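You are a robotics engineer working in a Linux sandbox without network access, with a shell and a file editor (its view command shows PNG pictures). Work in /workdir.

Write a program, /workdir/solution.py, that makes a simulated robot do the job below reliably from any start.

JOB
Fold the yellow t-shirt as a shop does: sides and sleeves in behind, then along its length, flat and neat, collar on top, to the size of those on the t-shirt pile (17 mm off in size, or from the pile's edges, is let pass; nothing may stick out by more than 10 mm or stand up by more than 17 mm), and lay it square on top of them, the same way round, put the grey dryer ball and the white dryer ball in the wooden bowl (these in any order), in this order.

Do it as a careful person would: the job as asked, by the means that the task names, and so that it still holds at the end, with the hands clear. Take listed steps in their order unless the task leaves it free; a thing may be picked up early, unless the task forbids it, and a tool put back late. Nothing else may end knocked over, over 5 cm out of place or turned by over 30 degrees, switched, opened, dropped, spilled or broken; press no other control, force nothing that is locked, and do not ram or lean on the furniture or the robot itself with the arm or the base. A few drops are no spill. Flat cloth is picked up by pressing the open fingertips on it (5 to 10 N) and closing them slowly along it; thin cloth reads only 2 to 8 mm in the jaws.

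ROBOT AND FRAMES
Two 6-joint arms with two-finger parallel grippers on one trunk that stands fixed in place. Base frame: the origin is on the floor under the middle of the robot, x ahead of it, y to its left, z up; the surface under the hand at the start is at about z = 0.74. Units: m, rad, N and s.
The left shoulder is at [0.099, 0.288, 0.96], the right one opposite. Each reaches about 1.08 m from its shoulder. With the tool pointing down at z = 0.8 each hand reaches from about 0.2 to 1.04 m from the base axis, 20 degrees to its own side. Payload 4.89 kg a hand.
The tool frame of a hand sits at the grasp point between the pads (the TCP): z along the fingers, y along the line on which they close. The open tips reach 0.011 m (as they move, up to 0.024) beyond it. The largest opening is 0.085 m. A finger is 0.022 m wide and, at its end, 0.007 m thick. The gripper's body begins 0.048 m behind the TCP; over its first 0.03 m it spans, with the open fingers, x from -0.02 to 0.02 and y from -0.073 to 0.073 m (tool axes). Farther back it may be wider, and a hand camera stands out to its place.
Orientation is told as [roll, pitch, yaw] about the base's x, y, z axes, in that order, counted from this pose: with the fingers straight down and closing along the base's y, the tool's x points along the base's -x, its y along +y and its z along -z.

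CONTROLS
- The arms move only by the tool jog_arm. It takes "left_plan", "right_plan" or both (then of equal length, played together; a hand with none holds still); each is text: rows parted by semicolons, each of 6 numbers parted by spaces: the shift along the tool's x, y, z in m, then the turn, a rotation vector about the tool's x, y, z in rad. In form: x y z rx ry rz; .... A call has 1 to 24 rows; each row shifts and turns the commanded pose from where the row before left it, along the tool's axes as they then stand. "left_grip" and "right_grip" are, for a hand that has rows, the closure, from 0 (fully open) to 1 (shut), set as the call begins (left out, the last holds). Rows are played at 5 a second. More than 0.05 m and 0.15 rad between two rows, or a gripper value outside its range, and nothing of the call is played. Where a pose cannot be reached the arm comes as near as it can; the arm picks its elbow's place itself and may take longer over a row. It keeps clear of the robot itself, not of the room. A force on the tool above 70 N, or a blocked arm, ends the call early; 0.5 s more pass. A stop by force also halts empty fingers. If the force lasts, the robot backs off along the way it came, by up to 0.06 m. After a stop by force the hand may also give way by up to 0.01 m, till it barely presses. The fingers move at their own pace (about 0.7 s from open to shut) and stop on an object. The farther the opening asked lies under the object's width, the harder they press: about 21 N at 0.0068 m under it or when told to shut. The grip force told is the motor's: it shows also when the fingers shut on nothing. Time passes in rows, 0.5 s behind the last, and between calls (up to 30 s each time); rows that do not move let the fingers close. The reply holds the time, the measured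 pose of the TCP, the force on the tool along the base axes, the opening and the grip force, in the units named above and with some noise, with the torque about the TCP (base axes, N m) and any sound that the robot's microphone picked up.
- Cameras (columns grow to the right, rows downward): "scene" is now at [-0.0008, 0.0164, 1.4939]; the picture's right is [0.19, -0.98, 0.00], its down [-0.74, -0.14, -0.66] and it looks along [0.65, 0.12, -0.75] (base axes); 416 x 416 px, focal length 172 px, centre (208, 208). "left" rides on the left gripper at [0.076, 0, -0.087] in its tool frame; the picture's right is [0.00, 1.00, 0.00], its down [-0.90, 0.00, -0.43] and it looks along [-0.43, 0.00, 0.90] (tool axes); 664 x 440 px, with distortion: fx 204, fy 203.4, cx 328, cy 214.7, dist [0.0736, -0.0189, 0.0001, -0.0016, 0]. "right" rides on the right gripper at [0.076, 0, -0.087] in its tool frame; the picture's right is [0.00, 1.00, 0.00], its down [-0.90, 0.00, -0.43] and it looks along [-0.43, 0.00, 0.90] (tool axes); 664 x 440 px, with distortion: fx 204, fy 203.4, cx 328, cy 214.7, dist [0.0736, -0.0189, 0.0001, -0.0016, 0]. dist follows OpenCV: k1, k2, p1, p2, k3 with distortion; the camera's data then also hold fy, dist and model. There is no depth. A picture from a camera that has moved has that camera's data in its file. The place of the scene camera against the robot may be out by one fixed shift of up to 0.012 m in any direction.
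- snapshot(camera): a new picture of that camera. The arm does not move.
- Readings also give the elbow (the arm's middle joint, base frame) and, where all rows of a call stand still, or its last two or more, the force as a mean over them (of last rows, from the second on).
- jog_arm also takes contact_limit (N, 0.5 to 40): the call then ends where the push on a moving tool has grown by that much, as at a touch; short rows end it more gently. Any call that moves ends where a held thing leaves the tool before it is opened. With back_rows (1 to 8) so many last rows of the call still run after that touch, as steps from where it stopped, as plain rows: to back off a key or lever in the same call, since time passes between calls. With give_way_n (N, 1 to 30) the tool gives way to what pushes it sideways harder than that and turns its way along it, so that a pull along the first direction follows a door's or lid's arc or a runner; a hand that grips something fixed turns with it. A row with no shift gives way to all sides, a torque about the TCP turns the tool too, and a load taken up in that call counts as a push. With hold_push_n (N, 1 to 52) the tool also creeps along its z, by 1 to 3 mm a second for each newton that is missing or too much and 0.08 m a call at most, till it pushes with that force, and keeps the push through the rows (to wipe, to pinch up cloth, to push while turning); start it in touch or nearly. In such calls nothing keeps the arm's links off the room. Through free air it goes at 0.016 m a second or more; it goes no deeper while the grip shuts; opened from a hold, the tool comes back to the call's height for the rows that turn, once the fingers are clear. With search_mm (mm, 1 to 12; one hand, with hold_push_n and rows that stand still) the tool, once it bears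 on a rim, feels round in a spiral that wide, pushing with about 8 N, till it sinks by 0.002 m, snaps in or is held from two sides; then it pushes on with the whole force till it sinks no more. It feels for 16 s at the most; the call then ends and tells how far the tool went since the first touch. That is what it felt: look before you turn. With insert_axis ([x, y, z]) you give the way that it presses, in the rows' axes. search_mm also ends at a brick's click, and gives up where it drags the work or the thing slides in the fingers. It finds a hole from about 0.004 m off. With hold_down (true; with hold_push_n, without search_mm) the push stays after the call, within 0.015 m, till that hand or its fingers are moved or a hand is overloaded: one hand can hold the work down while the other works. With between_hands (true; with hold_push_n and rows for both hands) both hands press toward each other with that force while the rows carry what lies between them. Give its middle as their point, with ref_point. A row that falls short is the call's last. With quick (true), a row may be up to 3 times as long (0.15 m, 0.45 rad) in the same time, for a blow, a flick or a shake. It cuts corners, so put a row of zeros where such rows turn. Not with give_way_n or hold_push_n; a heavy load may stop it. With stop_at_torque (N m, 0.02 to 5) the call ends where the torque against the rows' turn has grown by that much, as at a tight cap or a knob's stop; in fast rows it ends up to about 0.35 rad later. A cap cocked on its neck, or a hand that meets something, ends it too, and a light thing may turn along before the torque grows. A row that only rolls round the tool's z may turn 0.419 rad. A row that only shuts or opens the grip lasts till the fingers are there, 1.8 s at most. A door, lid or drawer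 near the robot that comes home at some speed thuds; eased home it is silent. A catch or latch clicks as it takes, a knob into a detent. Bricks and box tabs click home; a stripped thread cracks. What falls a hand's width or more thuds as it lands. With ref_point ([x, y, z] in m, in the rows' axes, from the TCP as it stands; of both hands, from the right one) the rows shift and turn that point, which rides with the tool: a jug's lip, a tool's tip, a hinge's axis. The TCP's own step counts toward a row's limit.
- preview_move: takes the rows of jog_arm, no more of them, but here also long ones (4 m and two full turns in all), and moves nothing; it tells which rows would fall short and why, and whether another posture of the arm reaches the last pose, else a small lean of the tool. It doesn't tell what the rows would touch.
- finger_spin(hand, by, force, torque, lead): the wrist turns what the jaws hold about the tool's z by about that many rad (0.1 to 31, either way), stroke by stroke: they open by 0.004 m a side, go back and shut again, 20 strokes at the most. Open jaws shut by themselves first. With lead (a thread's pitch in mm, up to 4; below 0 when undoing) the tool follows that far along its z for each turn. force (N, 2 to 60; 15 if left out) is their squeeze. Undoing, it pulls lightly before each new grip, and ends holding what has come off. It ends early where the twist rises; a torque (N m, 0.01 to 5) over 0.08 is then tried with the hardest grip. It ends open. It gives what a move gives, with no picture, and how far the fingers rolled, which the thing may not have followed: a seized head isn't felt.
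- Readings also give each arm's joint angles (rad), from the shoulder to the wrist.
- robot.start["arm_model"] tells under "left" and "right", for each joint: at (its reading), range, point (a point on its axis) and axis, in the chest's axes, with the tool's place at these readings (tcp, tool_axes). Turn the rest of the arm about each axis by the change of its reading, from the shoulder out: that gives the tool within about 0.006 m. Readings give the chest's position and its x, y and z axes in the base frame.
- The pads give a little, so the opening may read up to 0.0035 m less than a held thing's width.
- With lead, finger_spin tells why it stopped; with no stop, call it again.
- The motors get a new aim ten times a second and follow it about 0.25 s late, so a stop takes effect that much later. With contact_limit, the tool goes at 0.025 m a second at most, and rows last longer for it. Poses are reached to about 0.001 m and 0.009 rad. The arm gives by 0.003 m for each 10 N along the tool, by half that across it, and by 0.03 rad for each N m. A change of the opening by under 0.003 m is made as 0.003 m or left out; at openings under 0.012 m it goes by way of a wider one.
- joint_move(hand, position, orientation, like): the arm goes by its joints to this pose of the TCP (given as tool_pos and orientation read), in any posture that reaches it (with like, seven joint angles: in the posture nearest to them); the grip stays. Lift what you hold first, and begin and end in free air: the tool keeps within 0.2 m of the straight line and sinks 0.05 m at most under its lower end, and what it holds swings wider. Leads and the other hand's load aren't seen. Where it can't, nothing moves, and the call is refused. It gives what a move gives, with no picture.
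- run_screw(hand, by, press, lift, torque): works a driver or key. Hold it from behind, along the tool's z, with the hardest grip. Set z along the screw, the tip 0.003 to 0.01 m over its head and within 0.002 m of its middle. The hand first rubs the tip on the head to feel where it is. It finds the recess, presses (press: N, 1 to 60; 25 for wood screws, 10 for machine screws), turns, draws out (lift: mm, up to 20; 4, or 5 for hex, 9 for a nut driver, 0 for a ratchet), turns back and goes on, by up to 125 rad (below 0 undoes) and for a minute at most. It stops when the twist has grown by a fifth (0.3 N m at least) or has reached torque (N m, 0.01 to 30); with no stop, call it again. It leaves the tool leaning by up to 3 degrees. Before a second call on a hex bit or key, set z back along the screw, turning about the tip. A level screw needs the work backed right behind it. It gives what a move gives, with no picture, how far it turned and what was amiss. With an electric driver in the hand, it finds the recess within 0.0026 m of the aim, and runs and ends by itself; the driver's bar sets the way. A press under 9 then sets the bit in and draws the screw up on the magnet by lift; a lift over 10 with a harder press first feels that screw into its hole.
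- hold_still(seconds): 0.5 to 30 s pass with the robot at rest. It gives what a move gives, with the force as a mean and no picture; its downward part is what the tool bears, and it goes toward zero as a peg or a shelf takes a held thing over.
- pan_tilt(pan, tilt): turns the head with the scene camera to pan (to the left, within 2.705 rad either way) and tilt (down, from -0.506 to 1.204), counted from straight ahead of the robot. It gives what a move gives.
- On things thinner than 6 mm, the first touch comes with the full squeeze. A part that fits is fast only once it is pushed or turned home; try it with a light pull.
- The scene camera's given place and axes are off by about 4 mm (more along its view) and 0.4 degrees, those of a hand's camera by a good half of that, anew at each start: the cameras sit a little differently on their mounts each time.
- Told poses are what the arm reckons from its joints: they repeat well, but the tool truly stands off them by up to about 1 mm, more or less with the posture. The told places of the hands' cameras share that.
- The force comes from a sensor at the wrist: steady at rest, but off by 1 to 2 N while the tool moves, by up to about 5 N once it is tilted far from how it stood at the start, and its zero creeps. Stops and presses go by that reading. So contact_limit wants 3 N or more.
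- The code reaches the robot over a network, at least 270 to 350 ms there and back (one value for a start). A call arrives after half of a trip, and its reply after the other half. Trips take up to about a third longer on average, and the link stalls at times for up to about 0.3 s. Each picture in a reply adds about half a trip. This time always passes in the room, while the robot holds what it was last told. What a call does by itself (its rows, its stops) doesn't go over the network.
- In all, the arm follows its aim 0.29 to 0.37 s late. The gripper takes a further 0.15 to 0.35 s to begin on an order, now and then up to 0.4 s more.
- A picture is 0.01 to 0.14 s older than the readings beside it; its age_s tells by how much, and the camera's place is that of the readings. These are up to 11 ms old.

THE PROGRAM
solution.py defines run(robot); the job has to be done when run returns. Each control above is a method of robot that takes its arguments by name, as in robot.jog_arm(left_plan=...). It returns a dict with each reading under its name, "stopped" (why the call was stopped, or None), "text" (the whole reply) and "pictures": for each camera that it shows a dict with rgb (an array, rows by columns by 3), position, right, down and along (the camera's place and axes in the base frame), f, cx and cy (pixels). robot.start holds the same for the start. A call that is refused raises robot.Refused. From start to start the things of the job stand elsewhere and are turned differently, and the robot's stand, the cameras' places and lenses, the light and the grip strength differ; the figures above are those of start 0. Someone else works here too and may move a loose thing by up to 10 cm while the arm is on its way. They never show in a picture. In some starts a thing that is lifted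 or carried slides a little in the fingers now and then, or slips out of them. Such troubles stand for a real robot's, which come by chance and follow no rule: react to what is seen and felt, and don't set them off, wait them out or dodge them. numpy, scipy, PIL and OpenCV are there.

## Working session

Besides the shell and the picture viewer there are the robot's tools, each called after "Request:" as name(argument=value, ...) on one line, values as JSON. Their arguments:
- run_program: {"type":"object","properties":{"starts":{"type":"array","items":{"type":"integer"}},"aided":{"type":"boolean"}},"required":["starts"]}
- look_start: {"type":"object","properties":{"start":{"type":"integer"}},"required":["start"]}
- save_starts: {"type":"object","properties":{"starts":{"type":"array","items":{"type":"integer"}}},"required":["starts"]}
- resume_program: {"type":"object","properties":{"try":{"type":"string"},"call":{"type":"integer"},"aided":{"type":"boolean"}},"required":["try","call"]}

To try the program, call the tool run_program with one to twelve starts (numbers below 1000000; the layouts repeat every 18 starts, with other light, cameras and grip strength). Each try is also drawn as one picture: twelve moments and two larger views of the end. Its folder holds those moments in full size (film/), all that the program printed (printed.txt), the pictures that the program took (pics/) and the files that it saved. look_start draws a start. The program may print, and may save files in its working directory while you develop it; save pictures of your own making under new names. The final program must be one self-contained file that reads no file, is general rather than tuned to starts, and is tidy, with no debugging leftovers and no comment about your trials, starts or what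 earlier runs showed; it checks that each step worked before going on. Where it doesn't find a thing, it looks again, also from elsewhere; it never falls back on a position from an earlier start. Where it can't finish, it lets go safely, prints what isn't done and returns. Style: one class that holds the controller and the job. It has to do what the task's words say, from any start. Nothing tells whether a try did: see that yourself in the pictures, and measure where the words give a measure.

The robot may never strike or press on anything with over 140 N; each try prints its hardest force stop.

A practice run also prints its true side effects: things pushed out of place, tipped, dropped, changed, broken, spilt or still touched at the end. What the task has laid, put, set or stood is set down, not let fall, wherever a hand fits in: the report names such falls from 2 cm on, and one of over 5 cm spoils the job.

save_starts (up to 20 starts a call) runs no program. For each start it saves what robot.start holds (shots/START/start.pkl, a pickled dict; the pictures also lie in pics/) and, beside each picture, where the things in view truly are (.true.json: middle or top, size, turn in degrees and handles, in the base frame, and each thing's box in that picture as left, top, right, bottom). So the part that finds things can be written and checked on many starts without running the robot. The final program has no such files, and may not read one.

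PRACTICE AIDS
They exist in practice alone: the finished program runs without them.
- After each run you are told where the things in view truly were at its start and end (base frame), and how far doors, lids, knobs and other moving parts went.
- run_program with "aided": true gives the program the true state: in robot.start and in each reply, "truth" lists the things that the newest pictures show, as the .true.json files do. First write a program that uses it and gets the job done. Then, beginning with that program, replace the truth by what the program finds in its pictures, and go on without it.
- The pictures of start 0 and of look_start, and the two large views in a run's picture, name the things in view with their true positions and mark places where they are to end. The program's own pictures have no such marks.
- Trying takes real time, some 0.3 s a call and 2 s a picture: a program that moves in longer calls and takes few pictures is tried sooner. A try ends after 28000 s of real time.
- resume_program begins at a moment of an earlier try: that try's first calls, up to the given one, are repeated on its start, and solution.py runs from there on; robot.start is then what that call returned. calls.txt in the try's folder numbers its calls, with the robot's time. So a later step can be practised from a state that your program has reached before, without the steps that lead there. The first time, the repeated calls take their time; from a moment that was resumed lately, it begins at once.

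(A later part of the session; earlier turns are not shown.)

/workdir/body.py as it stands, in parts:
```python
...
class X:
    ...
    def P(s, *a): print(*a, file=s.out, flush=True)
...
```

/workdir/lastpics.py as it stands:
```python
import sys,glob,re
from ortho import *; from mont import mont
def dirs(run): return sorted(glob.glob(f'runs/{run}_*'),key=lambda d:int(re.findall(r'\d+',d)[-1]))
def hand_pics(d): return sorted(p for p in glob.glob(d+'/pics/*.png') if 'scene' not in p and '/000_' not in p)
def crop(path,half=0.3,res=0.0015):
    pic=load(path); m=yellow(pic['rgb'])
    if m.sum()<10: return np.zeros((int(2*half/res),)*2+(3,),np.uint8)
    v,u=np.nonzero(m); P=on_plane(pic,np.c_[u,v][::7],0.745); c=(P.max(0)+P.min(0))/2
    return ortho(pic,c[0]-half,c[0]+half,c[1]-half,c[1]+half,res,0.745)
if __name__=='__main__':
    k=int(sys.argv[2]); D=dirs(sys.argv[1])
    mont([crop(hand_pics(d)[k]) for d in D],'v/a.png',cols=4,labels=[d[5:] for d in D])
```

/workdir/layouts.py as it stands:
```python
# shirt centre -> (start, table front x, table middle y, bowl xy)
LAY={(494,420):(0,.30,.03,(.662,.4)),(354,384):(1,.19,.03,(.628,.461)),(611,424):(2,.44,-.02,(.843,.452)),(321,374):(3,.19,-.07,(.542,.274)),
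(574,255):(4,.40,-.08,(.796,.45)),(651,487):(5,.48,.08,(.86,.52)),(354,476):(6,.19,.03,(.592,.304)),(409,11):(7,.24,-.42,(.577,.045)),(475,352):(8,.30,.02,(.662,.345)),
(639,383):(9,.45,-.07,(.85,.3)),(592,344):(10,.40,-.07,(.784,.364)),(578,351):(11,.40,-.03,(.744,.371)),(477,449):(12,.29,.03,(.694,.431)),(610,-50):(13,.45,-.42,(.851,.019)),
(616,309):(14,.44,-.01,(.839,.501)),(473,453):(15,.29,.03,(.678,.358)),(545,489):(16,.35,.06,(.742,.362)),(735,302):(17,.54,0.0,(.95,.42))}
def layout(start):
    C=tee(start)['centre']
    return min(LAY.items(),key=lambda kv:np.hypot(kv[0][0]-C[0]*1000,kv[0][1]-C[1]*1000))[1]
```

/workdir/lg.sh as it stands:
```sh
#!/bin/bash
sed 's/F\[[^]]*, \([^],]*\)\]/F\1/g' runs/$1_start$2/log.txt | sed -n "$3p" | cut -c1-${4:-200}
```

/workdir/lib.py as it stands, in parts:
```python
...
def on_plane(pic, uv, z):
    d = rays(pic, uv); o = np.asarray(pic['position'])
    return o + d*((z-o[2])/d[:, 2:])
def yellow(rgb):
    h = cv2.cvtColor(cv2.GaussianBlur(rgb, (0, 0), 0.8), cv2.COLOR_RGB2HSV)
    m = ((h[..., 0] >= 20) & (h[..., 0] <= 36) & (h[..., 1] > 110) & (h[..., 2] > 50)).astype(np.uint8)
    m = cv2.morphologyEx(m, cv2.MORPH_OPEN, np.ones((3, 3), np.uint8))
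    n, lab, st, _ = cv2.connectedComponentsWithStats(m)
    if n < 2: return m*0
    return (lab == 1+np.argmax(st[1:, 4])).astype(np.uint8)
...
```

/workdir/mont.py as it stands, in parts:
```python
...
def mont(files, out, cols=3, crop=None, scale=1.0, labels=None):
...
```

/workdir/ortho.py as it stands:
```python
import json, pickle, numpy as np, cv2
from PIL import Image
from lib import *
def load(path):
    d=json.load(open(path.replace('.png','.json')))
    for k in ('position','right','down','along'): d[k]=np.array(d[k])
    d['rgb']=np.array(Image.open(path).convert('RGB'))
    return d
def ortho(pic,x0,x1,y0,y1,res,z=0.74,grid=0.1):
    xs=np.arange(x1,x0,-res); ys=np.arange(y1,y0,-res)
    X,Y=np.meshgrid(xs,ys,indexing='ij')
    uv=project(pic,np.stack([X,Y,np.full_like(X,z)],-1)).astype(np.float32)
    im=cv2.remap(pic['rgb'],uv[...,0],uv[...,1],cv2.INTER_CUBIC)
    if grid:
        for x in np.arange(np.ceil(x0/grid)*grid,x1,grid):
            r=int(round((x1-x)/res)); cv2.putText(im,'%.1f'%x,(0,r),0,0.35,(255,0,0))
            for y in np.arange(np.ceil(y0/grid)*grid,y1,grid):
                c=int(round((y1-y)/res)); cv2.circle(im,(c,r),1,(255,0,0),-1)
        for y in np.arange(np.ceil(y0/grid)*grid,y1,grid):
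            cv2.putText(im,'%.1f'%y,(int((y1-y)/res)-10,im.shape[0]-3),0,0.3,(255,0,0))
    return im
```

View /workdir/v/a.png

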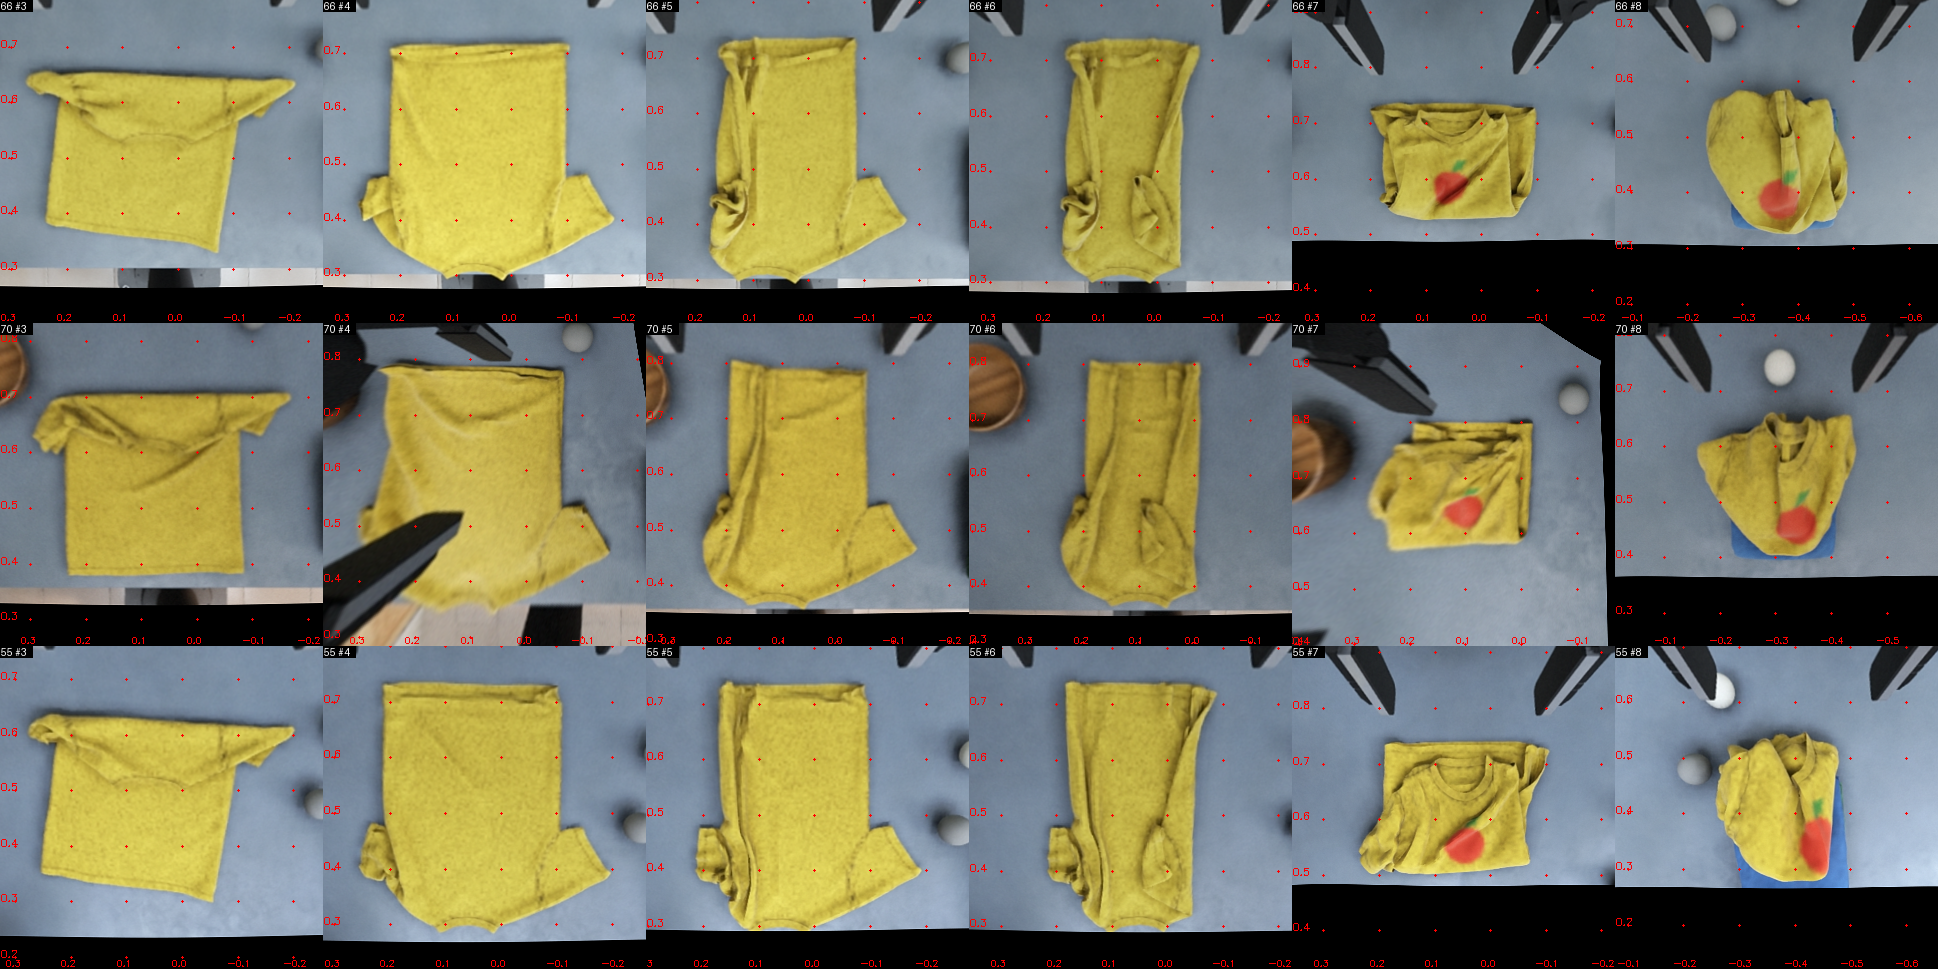

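```bash
cd /workdir; python3 - <<'E'
from lastpics import *
ims=[];L=[]
for s,k in ((66,4),(66,6),(66,7),(55,4),(70,6),(55,7)):
    H=hand_pics(f'runs/010_start{s}')
    ims.append(crop(H[k],0.26,0.0008)); L.append(f'{s} #{k}')
mont(ims,'v/a.png',cols=3,labels=L)
E
./lg.sh 010 70 25,70 170; ./lg.sh 010 12 17,30 400
```

```text
view [802] t 56.9  | [0.5697, 0.4792, 1.0182] F0.1 w0.0852 | [0.652, 0.0615, 1.1427] F0.3 w0.0852
    right ([[0.378, 0.229, 0.749], [0.379, -0.078, 0.742], [0.688, -0.161, 0.753], [0.62, 0.27, 0.764]], [0.609, 0.088, 0.759], 0.73, 0.782)
feasible True
touch [813] t 60.7  | [0.3986, 0.2121, 0.7641] F11.5 w0.0405 | [0.3995, -0.0606, 0.7639] F8.2 w0.0405
shut [879] t 67.2  | [0.3983, 0.2123, 0.7661] F6.6 w0.0048 | [0.3991, -0.0598, 0.766] F6.2 w0.0044
D 0.275001628660175
lay {'left': array([0.77      , 0.22750081]), 'right': array([ 0.77      , -0.04750081])} run_up 0.49 tilt 0.45 {'left': np.float64(-1.5675390093248909), 'right': np.floa
hang [907] t 70.5  | [0.2805, 0.2266, 1.1934] F-0.1 w0.0044 | [0.2795, -0.0465, 1.1937] F-0.4 w0.0041
laid [940] t 74.7  | [0.7696, 0.2272, 0.7719] F1.5 w0.0044 | [0.7694, -0.0455, 0.7718] F0.5 w0.0041
free [969] t 77.9  | [0.7695, 0.2272, 0.892] F1.1 w0.0296 | [0.7688, -0.0463, 0.8915] F0.6 w0.0299
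view [974] t 79.7  | [0.7317, 0.2839, 0.9172] F0.9 w0.0852 | [0.7681, -0.0524, 0.907] F0.6 w0.0852 right hand out of reach, approached as far as the arm can: row 1 (row 1
    right ([[0.784, 0.242, 0.76], [0.766, -0.061, 0.755], [0.449, -0.147, 0.743], [0.521, 0.265, 0.741]], [0.365, 0.1, 0.744], 0.92, 0.777)
flat 0.30353418258904546 0.4101100462071126 0.4182439479538228
feasible True
touch [987] t 83.5  | [0.7666, 0.2303, 0.764] F6.2 w0.0399 | [0.5503, 0.2286, 0.7647] F4.8 w0.0399
shut [1009] t 85.6  | [0.7673, 0.2301, 0.7659] F6.4 w0.0032 | [0.5503, 0.2282, 0.7661] F7.2 w0.0044
fold {'left': array([0.76572686, 0.23042018]), 'right': array([0.55013486, 0.22731499])} {'left': array([0.76398174, 0.15510474]), 'right': array([0.54876494, 0.16819208]
fold [1041] t 88.5  | [0.7641, 0.1561, 0.7696] F0.6 w0.0032 | [0.5487, 0.1689, 0.7701] F2.2 w0.0044
free [1065] t 92.2  | [0.764, 0.1551, 0.8896] F0.1 w0.0299 | [0.5487, 0.1683, 0.8903] F0.0 w0.0304
view [1069] t 95.2  | [0.5699, 0.5148, 1.0181] F0.4 w0.0852 | [0.6524, 0.0948, 1.1005] F0.3 w0.0852
    right ([[0.786, 0.136, 0.761], [0.772, -0.045, 0.755], [0.454, -0.137, 0.743], [0.536, 0.213, 0.741]], [0.368, 0.109, 0.745], 0.78, 0.781)
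feasible True
touch [1080] t 99.0  | [0.7545, -0.0334, 0.7637] F8.7 w0.0399 | [0.4848, -0.1007, 0.7643] F12.0 w0.0408
shut [1099] t 101.2  | [0.7549, -0.0323, 0.7658] F6.0 w0.0036 | [0.4856, -0.1007, 0.7662] F7.2 w0.0036
fold {'left': array([ 0.7542828 , -0.03258626]), 'right': array([ 0.48484904, -0.10070486])} {'left': array([0.75528041, 0.01046845]), 'right': array([0.48929082, 0.09099
fold [1135] t 104.1  | [0.7554, 0.0105, 0.7707] F0.4 w0.0036 | [0.4885, 0.0913, 0.7712] F0.0 w0.0036
free [1173] t 108.1  | [0.7553, 0.0104, 0.8904] F0.5 w0.0296 | [0.4894, 0.0912, 0.8908] F-0.7 w0.0296
view [1177] t 111.0  | [0.5702, 0.5158, 1.0186] F-0.3 w0.0852 | [0.6519, 0.0949, 1.1018] F0.2 w0.0848
    right ([[0.787, 0.131, 0.756], [0.787, 0.009, 0.772], [0.46, 0.06, 0.757], [0.536, 0.215, 0.741]], [0.37, 0.099, 0.742], 0.61, 0.78)
feasible True
touch [1194] t 115.5  | [0.4171, 0.2115, 0.7691] F1.0 w0.0399 | [0.4032, 0.017, 0.7706] F0.5 w0.0399
press [1210] t 117.1  | [0.4166, 0.2102, 0.7666] F1.7 w0.0405 | [0.4034, 0.0176, 0.7664] F4.5 w0.0399
shut [1279] t 123.5  | [0.4169, 0.21, 0.7671] F6.5 w0.0027 | [0.4032, 0.0176, 0.7686] F5.4 w0.0041
fold {'left': array([0.41608958, 0.21056746]), 'right': array([0.40338411, 0.01620588])} {'left': array([0.76417906, 0.20250197]), 'right': array([0.76786873, 0.00776051]
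fold [1318] t 127.2  | [0.7643, 0.2018, 0.779] F1.8 w0.0027 | [0.7675, 0.0087, 0.7778] F1.8 w0.0041
free [1352] t 130.4  | [0.7642, 0.2016, 0.8993] F1.1 w0.0296 | [0.7676, 0.0084, 0.897] F0.7 w0.0299
view [1356] t 132.8  | [0.6722, 0.4495, 0.9966] F-0.4 w0.0852 | [0.7657, -0.0167, 0.9684] F0.8 w0.0852 right hand out of reach, approached as far as the arm can: row 4 (r
    right ([[0.786, 0.131, 0.756], [0.794, 0.015, 0.744], [0.708, 0.072, 0.744], [0.658, 0.244, 0.741]], [0.734, 0.088, 0.764], 0.35, 0.791)
feasible True
touch [1368] t 136.3  | [0.6725, 0.4489, 0.9962] F0.3 w0.0852 | [0.5956, 0.1155, 0.7748] F-0.1 w0.0399
press [1380] t 138.0  | [0.6723, 0.449, 0.9962] F0.2 w0.0852 | [0.5961, 0.1155, 0.7665] F1.4 w0.0399
shut [1410] t 140.2  | [0.6723, 0.4489, 0.9963] F0.4 w0.0852 | [0.5966, 0.1157, 0.768] F7.8 w0.0053
carry [1497] t 145.4  | [0.6725, 0.4491, 0.9961] F-0.3 w0.0852 | [0.6413, -0.3137, 1.0418] F-0.5 w0.0048
piled [1573] t 149.5  | [0.6725, 0.4492, 0.9961] F0.3 w0.0852 | [0.4206, -0.3134, 0.8134] F0.8 w0.0048
free [1590] t 152.4  | [0.6725, 0.449, 0.9961] F-0.1 w0.0852 | [0.4211, -0.3139, 0.933] F-0.1 w0.0296
view [1592] t 155.2  | [0.517, 0.2989, 1.0198] F0.3 w0.0852 | [0.598, -0.313, 0.9705] F-0.3 w0.0852
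feasible True
touch [500] t 35.2  | [0.4054, -0.1013, 0.7648] F9.8 w0.0388 | [0.6168, -0.1594, 0.7636] F5.3 w0.04
shut [623] t 41.5  | [0.4059, -0.1009, 0.7667] F7.0 w0.004 | [0.6174, -0.1594, 0.7651] F7.2 w0.0036
D 0.2209494743515401
lay {'right': array([ 0.715, -0.065]), 'left': array([ 0.5039189 , -0.13029503])} run_up 0.19999999999999982 tilt 0.45 {'left': np.float64(-0.27058600285761), 'right': np.float64(0.667691076479354)} {'left': np.float64(0.29999999999999977), 'right': np.float64(0.2999999999999998)}
hang [679] t 45.3  | [0.4366, 0.0337, 1.2231] F-0.7 w0.004 | [0.6462, 0.0563, 1.2225] F-0.8 w0.0032 right hand out of reach, approached as far as the arm can: row 12 (row 12: joint 3 at its end (1 is at the shoulder); short by 0.023 m and 0.035 rad)
```

View /workdir/v/a.png

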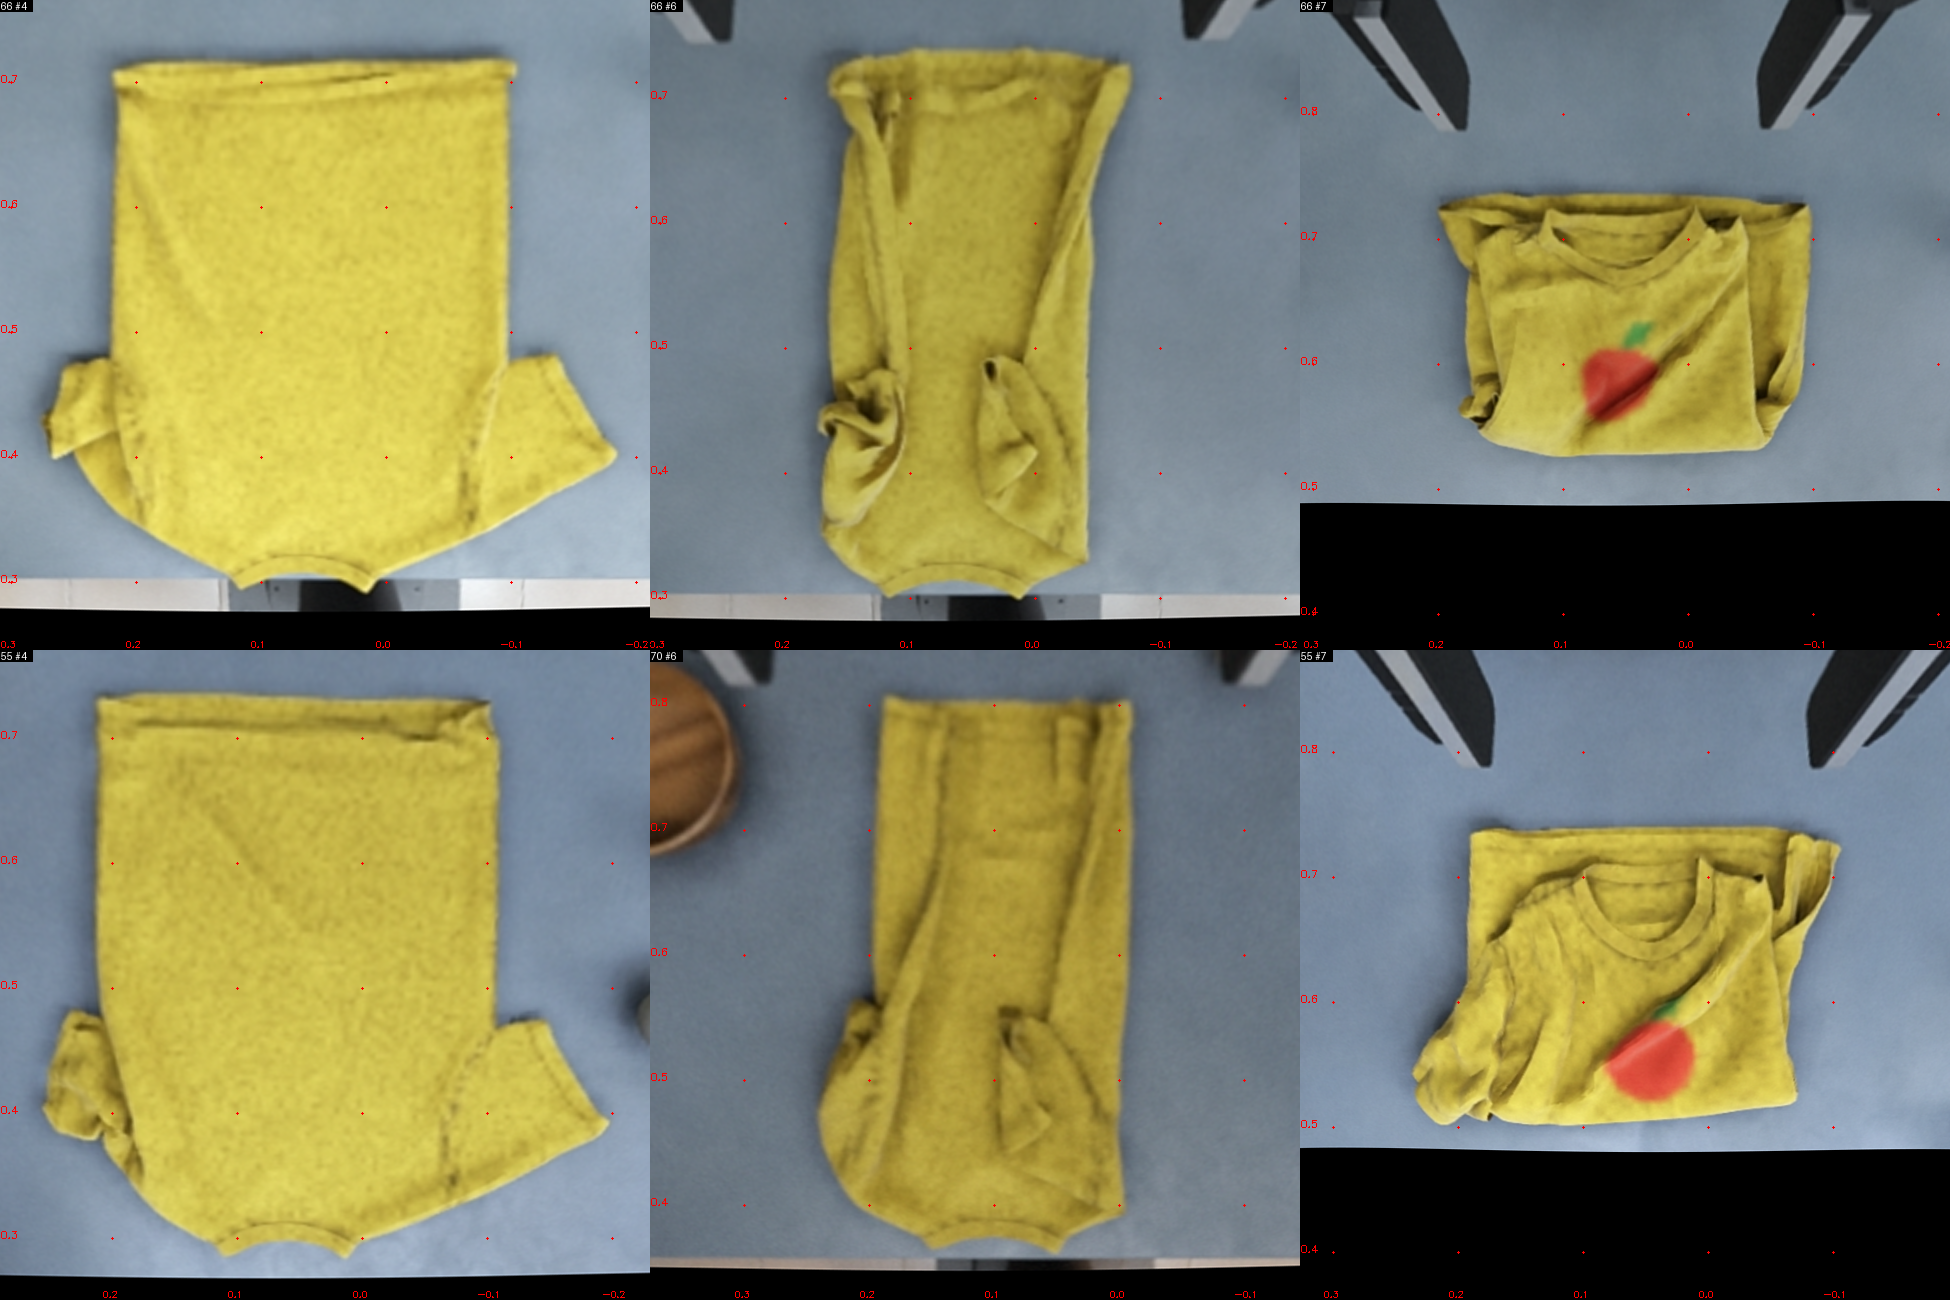

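```bash
cd /workdir; python3 - <<'E'
import json,glob,numpy as np
from layouts import LAY
L={v[0]:v for v in LAY.values()}
for n in range(18):
    T={}
    for f in glob.glob(f'shots/{n}/pics/*.true.json')+glob.glob(f'shots/{n}/*.true.json'):
        d=json.load(open(f))
        d=d if isinstance(d,list) else d.get('things',d)
        for t in d: T[t['name']]=t
    if n==0: print({k:{a:b for a,b in v.items() if a!='box'} for k,v in T.items()})
    p=T.get('t-shirt pile')
    if p is None: print(n,'no pile',list(T)); continue
    c=np.array(p.get('centre',p.get('middle',p.get('top'))))[:2]; yaw=np.radians(p.get('yaw',p.get('turn',p.get('yaw_deg',0)))+90)
    u=np.array([np.cos(yaw),np.sin(yaw)]); v=np.array([-u[1],u[0]])
    bl=np.array([.06,.42]); br=np.array([.06,-.42])
    f=lambda a,b,B: round(float(np.linalg.norm(c+a*u+b*v-B)),2)
    balls=[np.round(T[k].get('centre',[0,0,0])[:2],2).tolist() for k in T if 'ball' in k]
    print(n,L[n][1:3],c,round(np.degrees(yaw)),'L near-left',f(-.1,.08,bl),'far-left',f(.115,.08,bl),'near-right',f(-.1,-.08,bl),'| R near-right',f(-.1,-.08,br),'far',f(.115,-.08,br),balls)
E
```

```text
{'yellow t-shirt': {'name': 'yellow t-shirt', 'centre': [0.494, 0.42, 0.766], 'corners': [[0.603, 0.341, 0.747], [0.515, 0.532, 0.748], [0.379, 0.442, 0.745], [0.441, 0.334, 0.771]], 'top_z': 0.813, 'own_corners': [[0.513, 0.415, 0.741], [0.472, 0.468, 0.741], [0.446, 0.502, 0.745], [0.568, 0.355, 0.741]], 'lies_open': 0.24, 'neck': [0.48, 0.534, 0.741]}, 'grey dryer ball': {'name': 'grey dryer ball', 'centre': [0.778, -0.198, 0.765], 'size': [0.052, 0.049, 0.049], 'yaw': -91.0, 'tilt': 0, 'foot_top_z': [0.74, 0.789]}, 'bowl': {'name': 'bowl', 'top': [0.662, 0.4, 0.746], 'size': [0.086, 0.086], 'yaw': -110.0}, 'white dryer ball': {'name': 'white dryer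 ball', 'centre': [0.672, -0.347, 0.765], 'size': [0.052, 0.049, 0.049], 'yaw': -103.0, 'tilt': 0, 'foot_top_z': [0.74, 0.789]}, 'folded blue t-shirt': {'name': 'folded blue t-shirt', 'centre': [0.473, -0.317, 0.771], 'size': [0.189, 0.229, 0.021], 'yaw': -90.0, 'tilt': 0, 'foot_top_z': [0.761, 0.782]}, 'wooden bowl': {'name': 'wooden bowl', 'centre': [0.662, 0.4, 0.763], 'size': [0.144, 0.14, 0.046], 'yaw': -110.0, 'tilt': 0, 'foot_top_z': [0.74, 0.786]}, 'folded green t-shirt': {'name': 'folded green t-shirt', 'centre': [0.472, -0.326, 0.75], 'size': [0.189, 0.229, 0.021], 'yaw': -93.0, 'tilt': 0, 'foot_top_z': [0.738, 0.762]}}
0 no pile ['yellow t-shirt', 'grey dryer ball', 'bowl', 'white dryer ball', 'folded blue t-shirt', 'wooden bowl', 'folded green t-shirt']
1 no pile ['yellow t-shirt', 'grey dryer ball', 'bowl', 'white dryer ball', 'wooden bowl']
2 no pile ['yellow t-shirt', 'grey dryer ball', 'bowl', 'white dryer ball', 'folded blue t-shirt', 'folded green t-shirt', 'wooden bowl']
3 no pile ['yellow t-shirt', 'grey dryer ball', 'bowl', 'white dryer ball', 'wooden bowl', 'laundry whitener box', 'folded blue t-shirt']
4 no pile ['yellow t-shirt', 'grey dryer ball', 'bowl', 'white dryer ball', 'folded blue t-shirt', 'wooden bowl', 'folded green t-shirt']
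5 no pile ['yellow t-shirt', 'grey dryer ball', 'bowl', 'white dryer ball']
6 no pile ['yellow t-shirt', 'grey dryer ball', 'bowl', 'white dryer ball', 'wooden bowl', 'laundry whitener box', 'folded blue t-shirt']
7 no pile ['yellow t-shirt', 'grey dryer ball', 'bowl', 'white dryer ball', 'wooden bowl', 'folded blue t-shirt', 'folded green t-shirt']
8 no pile ['yellow t-shirt', 'grey dryer ball', 'bowl', 'white dryer ball', 'wooden bowl', 'folded blue t-shirt', 'folded green t-shirt']
9 no pile ['yellow t-shirt', 'grey dryer ball', 'bowl', 'white dryer ball', 'folded blue t-shirt', 'folded green t-shirt']
10 no pile ['yellow t-shirt', 'grey dryer ball', 'bowl', 'white dryer ball', 'wooden bowl', 'folded blue t-shirt']
11 no pile ['yellow t-shirt', 'grey dryer ball', 'bowl', 'white dryer ball', 'wooden bowl', 'folded blue t-shirt', 'folded green t-shirt']
12 no pile ['yellow t-shirt', 'grey dryer ball', 'bowl', 'white dryer ball', 'wooden bowl', 'folded blue t-shirt', 'folded green t-shirt', 'laundry whitener box']
13 no pile ['yellow t-shirt', 'grey dryer ball', 'bowl', 'white dryer ball', 'wooden bowl']
14 no pile ['yellow t-shirt', 'grey dryer ball', 'bowl', 'white dryer ball', 'wooden bowl', 'folded blue t-shirt', 'folded green t-shirt']
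15 no pile ['yellow t-shirt', 'grey dryer ball', 'bowl', 'white dryer ball', 'wooden bowl', 'folded blue t-shirt', 'folded green t-shirt']
16 no pile ['yellow t-shirt', 'grey dryer ball', 'bowl', 'white dryer ball', 'folded blue t-shirt', 'folded green t-shirt', 'wooden bowl']
17 no pile ['yellow t-shirt', 'grey dryer ball', 'bowl', 'white dryer ball', 'folded blue t-shirt', 'folded green t-shirt']
```

```bash
cd /workdir; python3 - <<'E'
import json,glob,numpy as np,re
from layouts import LAY
L={v[0]:v for v in LAY.values()}
for n in range(18):
    T={}
    for f in glob.glob(f'shots/{n}/pics/*.true.json')+glob.glob(f'shots/{n}/*.true.json')+glob.glob(f'runs/*_start{n}/pics/*.true.json'):
        d=json.load(open(f))
        d=d if isinstance(d,list) else d.get('things',d)
        for t in d: T.setdefault(t['name'],t)
    p=T.get('folded blue t-shirt')
    if p is None: print(n,'no pile'); continue
    c=np.array(p['centre'])[:2]; yaw=np.radians(p['yaw']+90)
    u=np.array([np.cos(yaw),np.sin(yaw)]); v=np.array([-u[1],u[0]])
    bl=np.array([.06,.42]); br=np.array([.06,-.42])
    f=lambda a,b,B: round(float(np.linalg.norm(c+a*u+b*v-B)),2)
    balls=[np.round(T[k].get('centre',[0,0,0])[:2],2).tolist() for k in T if 'ball' in k]
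    print(n,L[n][1:3],c,round(np.degrees(yaw)),'L near-left',f(-.1,.08,bl),'far-left',f(.115,.08,bl),'near-right',f(-.1,-.08,bl),'| R near-right',f(-.1,-.08,br),'far',f(.115,-.08,br),balls)
E
ls runs; cat runs/010_start66/printed.txt | head -30
```

```text
0 (0.3, 0.03) [ 0.473 -0.317] 0 L near-left 0.73 far-left 0.84 near-right 0.87 | R near-right 0.31 far 0.53 [[0.78, -0.2], [0.67, -0.35]]
1 no pile
2 (0.44, -0.02) [ 0.606 -0.427] 6 L near-left 0.89 far-left 1.0 near-right 1.04 | R near-right 0.47 far 0.67 [[0.92, -0.2], [0.86, -0.4]]
3 (0.19, -0.07) [ 0.379 -0.399] 2 L near-left 0.77 far-left 0.85 near-right 0.93 | R near-right 0.23 far 0.44 [[0.69, -0.32], [0.64, -0.41]]
4 (0.4, -0.08) [ 0.574 -0.441] -4 L near-left 0.88 far-left 1.01 near-right 1.02 | R near-right 0.42 far 0.63 [[0.78, -0.32], [0.84, -0.48]]
5 no pile
6 (0.19, 0.03) [ 0.358 -0.367] 4 L near-left 0.74 far-left 0.81 near-right 0.9 | R near-right 0.21 far 0.42 [[0.6, -0.3], [0.68, -0.35]]
7 (0.24, -0.42) [ 0.419 -0.775] 12 L near-left 1.16 far-left 1.18 near-right 1.32 | R near-right 0.53 far 0.64 [[0.72, -0.73], [0.62, -0.74]]
8 (0.3, 0.02) [ 0.464 -0.299] 10 L near-left 0.72 far-left 0.8 near-right 0.88 | R near-right 0.32 far 0.53 [[0.76, -0.25], [0.7, -0.38]]
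9 (0.45, -0.07) [ 0.62  -0.427] -9 L near-left 0.89 far-left 1.04 near-right 1.01 | R near-right 0.45 far 0.67 [[0.95, -0.21], [0.89, -0.43]]
10 (0.4, -0.07) [ 0.563 -0.463] -2 L near-left 0.9 far-left 1.02 near-right 1.04 | R near-right 0.42 far 0.63 [[0.86, -0.33], [0.77, -0.39]]
11 (0.4, -0.03) [ 0.576 -0.378] 0 L near-left 0.83 far-left 0.96 near-right 0.97 | R near-right 0.42 far 0.63 [[0.88, -0.29], [0.77, -0.49]]
12 (0.29, 0.03) [ 0.456 -0.371] 0 L near-left 0.77 far-left 0.88 near-right 0.92 | R near-right 0.3 far 0.51 [[0.69, -0.26], [0.76, -0.38]]
13 no pile
14 (0.44, -0.01) [ 0.623 -0.435] -4 L near-left 0.9 far-left 1.04 near-right 1.03 | R near-right 0.47 far 0.68 [[0.79, -0.24], [0.91, -0.44]]
15 (0.29, 0.03) [ 0.457 -0.317] 1 L near-left 0.72 far-left 0.83 near-right 0.87 | R near-right 0.3 far 0.51 [[0.72, -0.27], [0.68, -0.41]]
16 (0.35, 0.06) [ 0.516 -0.314] 0 L near-left 0.74 far-left 0.87 near-right 0.89 | R near-right 0.36 far 0.57 [[0.84, -0.1], [0.73, -0.31]]
17 (0.54, 0.0) [ 0.723 -0.332] -3 L near-left 0.88 far-left 1.04 near-right 1.0 | R near-right 0.56 far 0.77 [[0.92, -0.34], [0.92, -0.44]]
002_start1
003_start0
004_start0
005_start0
005_start10
005_start4
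006_start0
006_start1
006_start10
006_start11
006_start12
006_start14
006_start15
006_start2
006_start3
006_start4
006_start6
006_start8
007_start0
008_start1
008_start10
008_start12
008_start19
008_start22
008_start28
008_start30
008_start37
008_start4
008_start40
008_start46
008_start48
009_start0
010_start1
010_start12
010_start16
010_start19
010_start30
010_start34
010_start37
010_start48
010_start52
010_start55
010_start66
010_start70
```

```bash
cd /workdir; python3 - <<'E'
from lastpics import *
import json
ims=[];L=[]
for s in (66,70,55):
    H=hand_pics(f'runs/010_start{s}')
    for k in (0,2,3,4):
        pic=load(H[k]); 
        m=yellow(pic['rgb']); v,u=np.nonzero(m); P=on_plane(pic,np.c_[u,v][::5],0.75)
        d={0:[0.8,-0.6],2:[0.6,0.8],3:[0.3,1],4:[-0.3,1]}[k]
        c=P[np.argmax(P[:,:2]@d),:2]-0.04*np.array(d)
        ims.append(ortho(pic,c[0]-.1,c[0]+.1,c[1]-.1,c[1]+.1,0.0005,0.75)); L.append(f'{s} #{k}')
mont(ims,'v/a.png',cols=4,labels=L)
mont([f'runs/010_start66/film/{n}' for n in ('02_29s.png','03_53s.png','04_69s.png','09_145s.png','10_153s.png','11_163s.png')],'v/b.png',cols=3)
E
```

```text
(no output)
```

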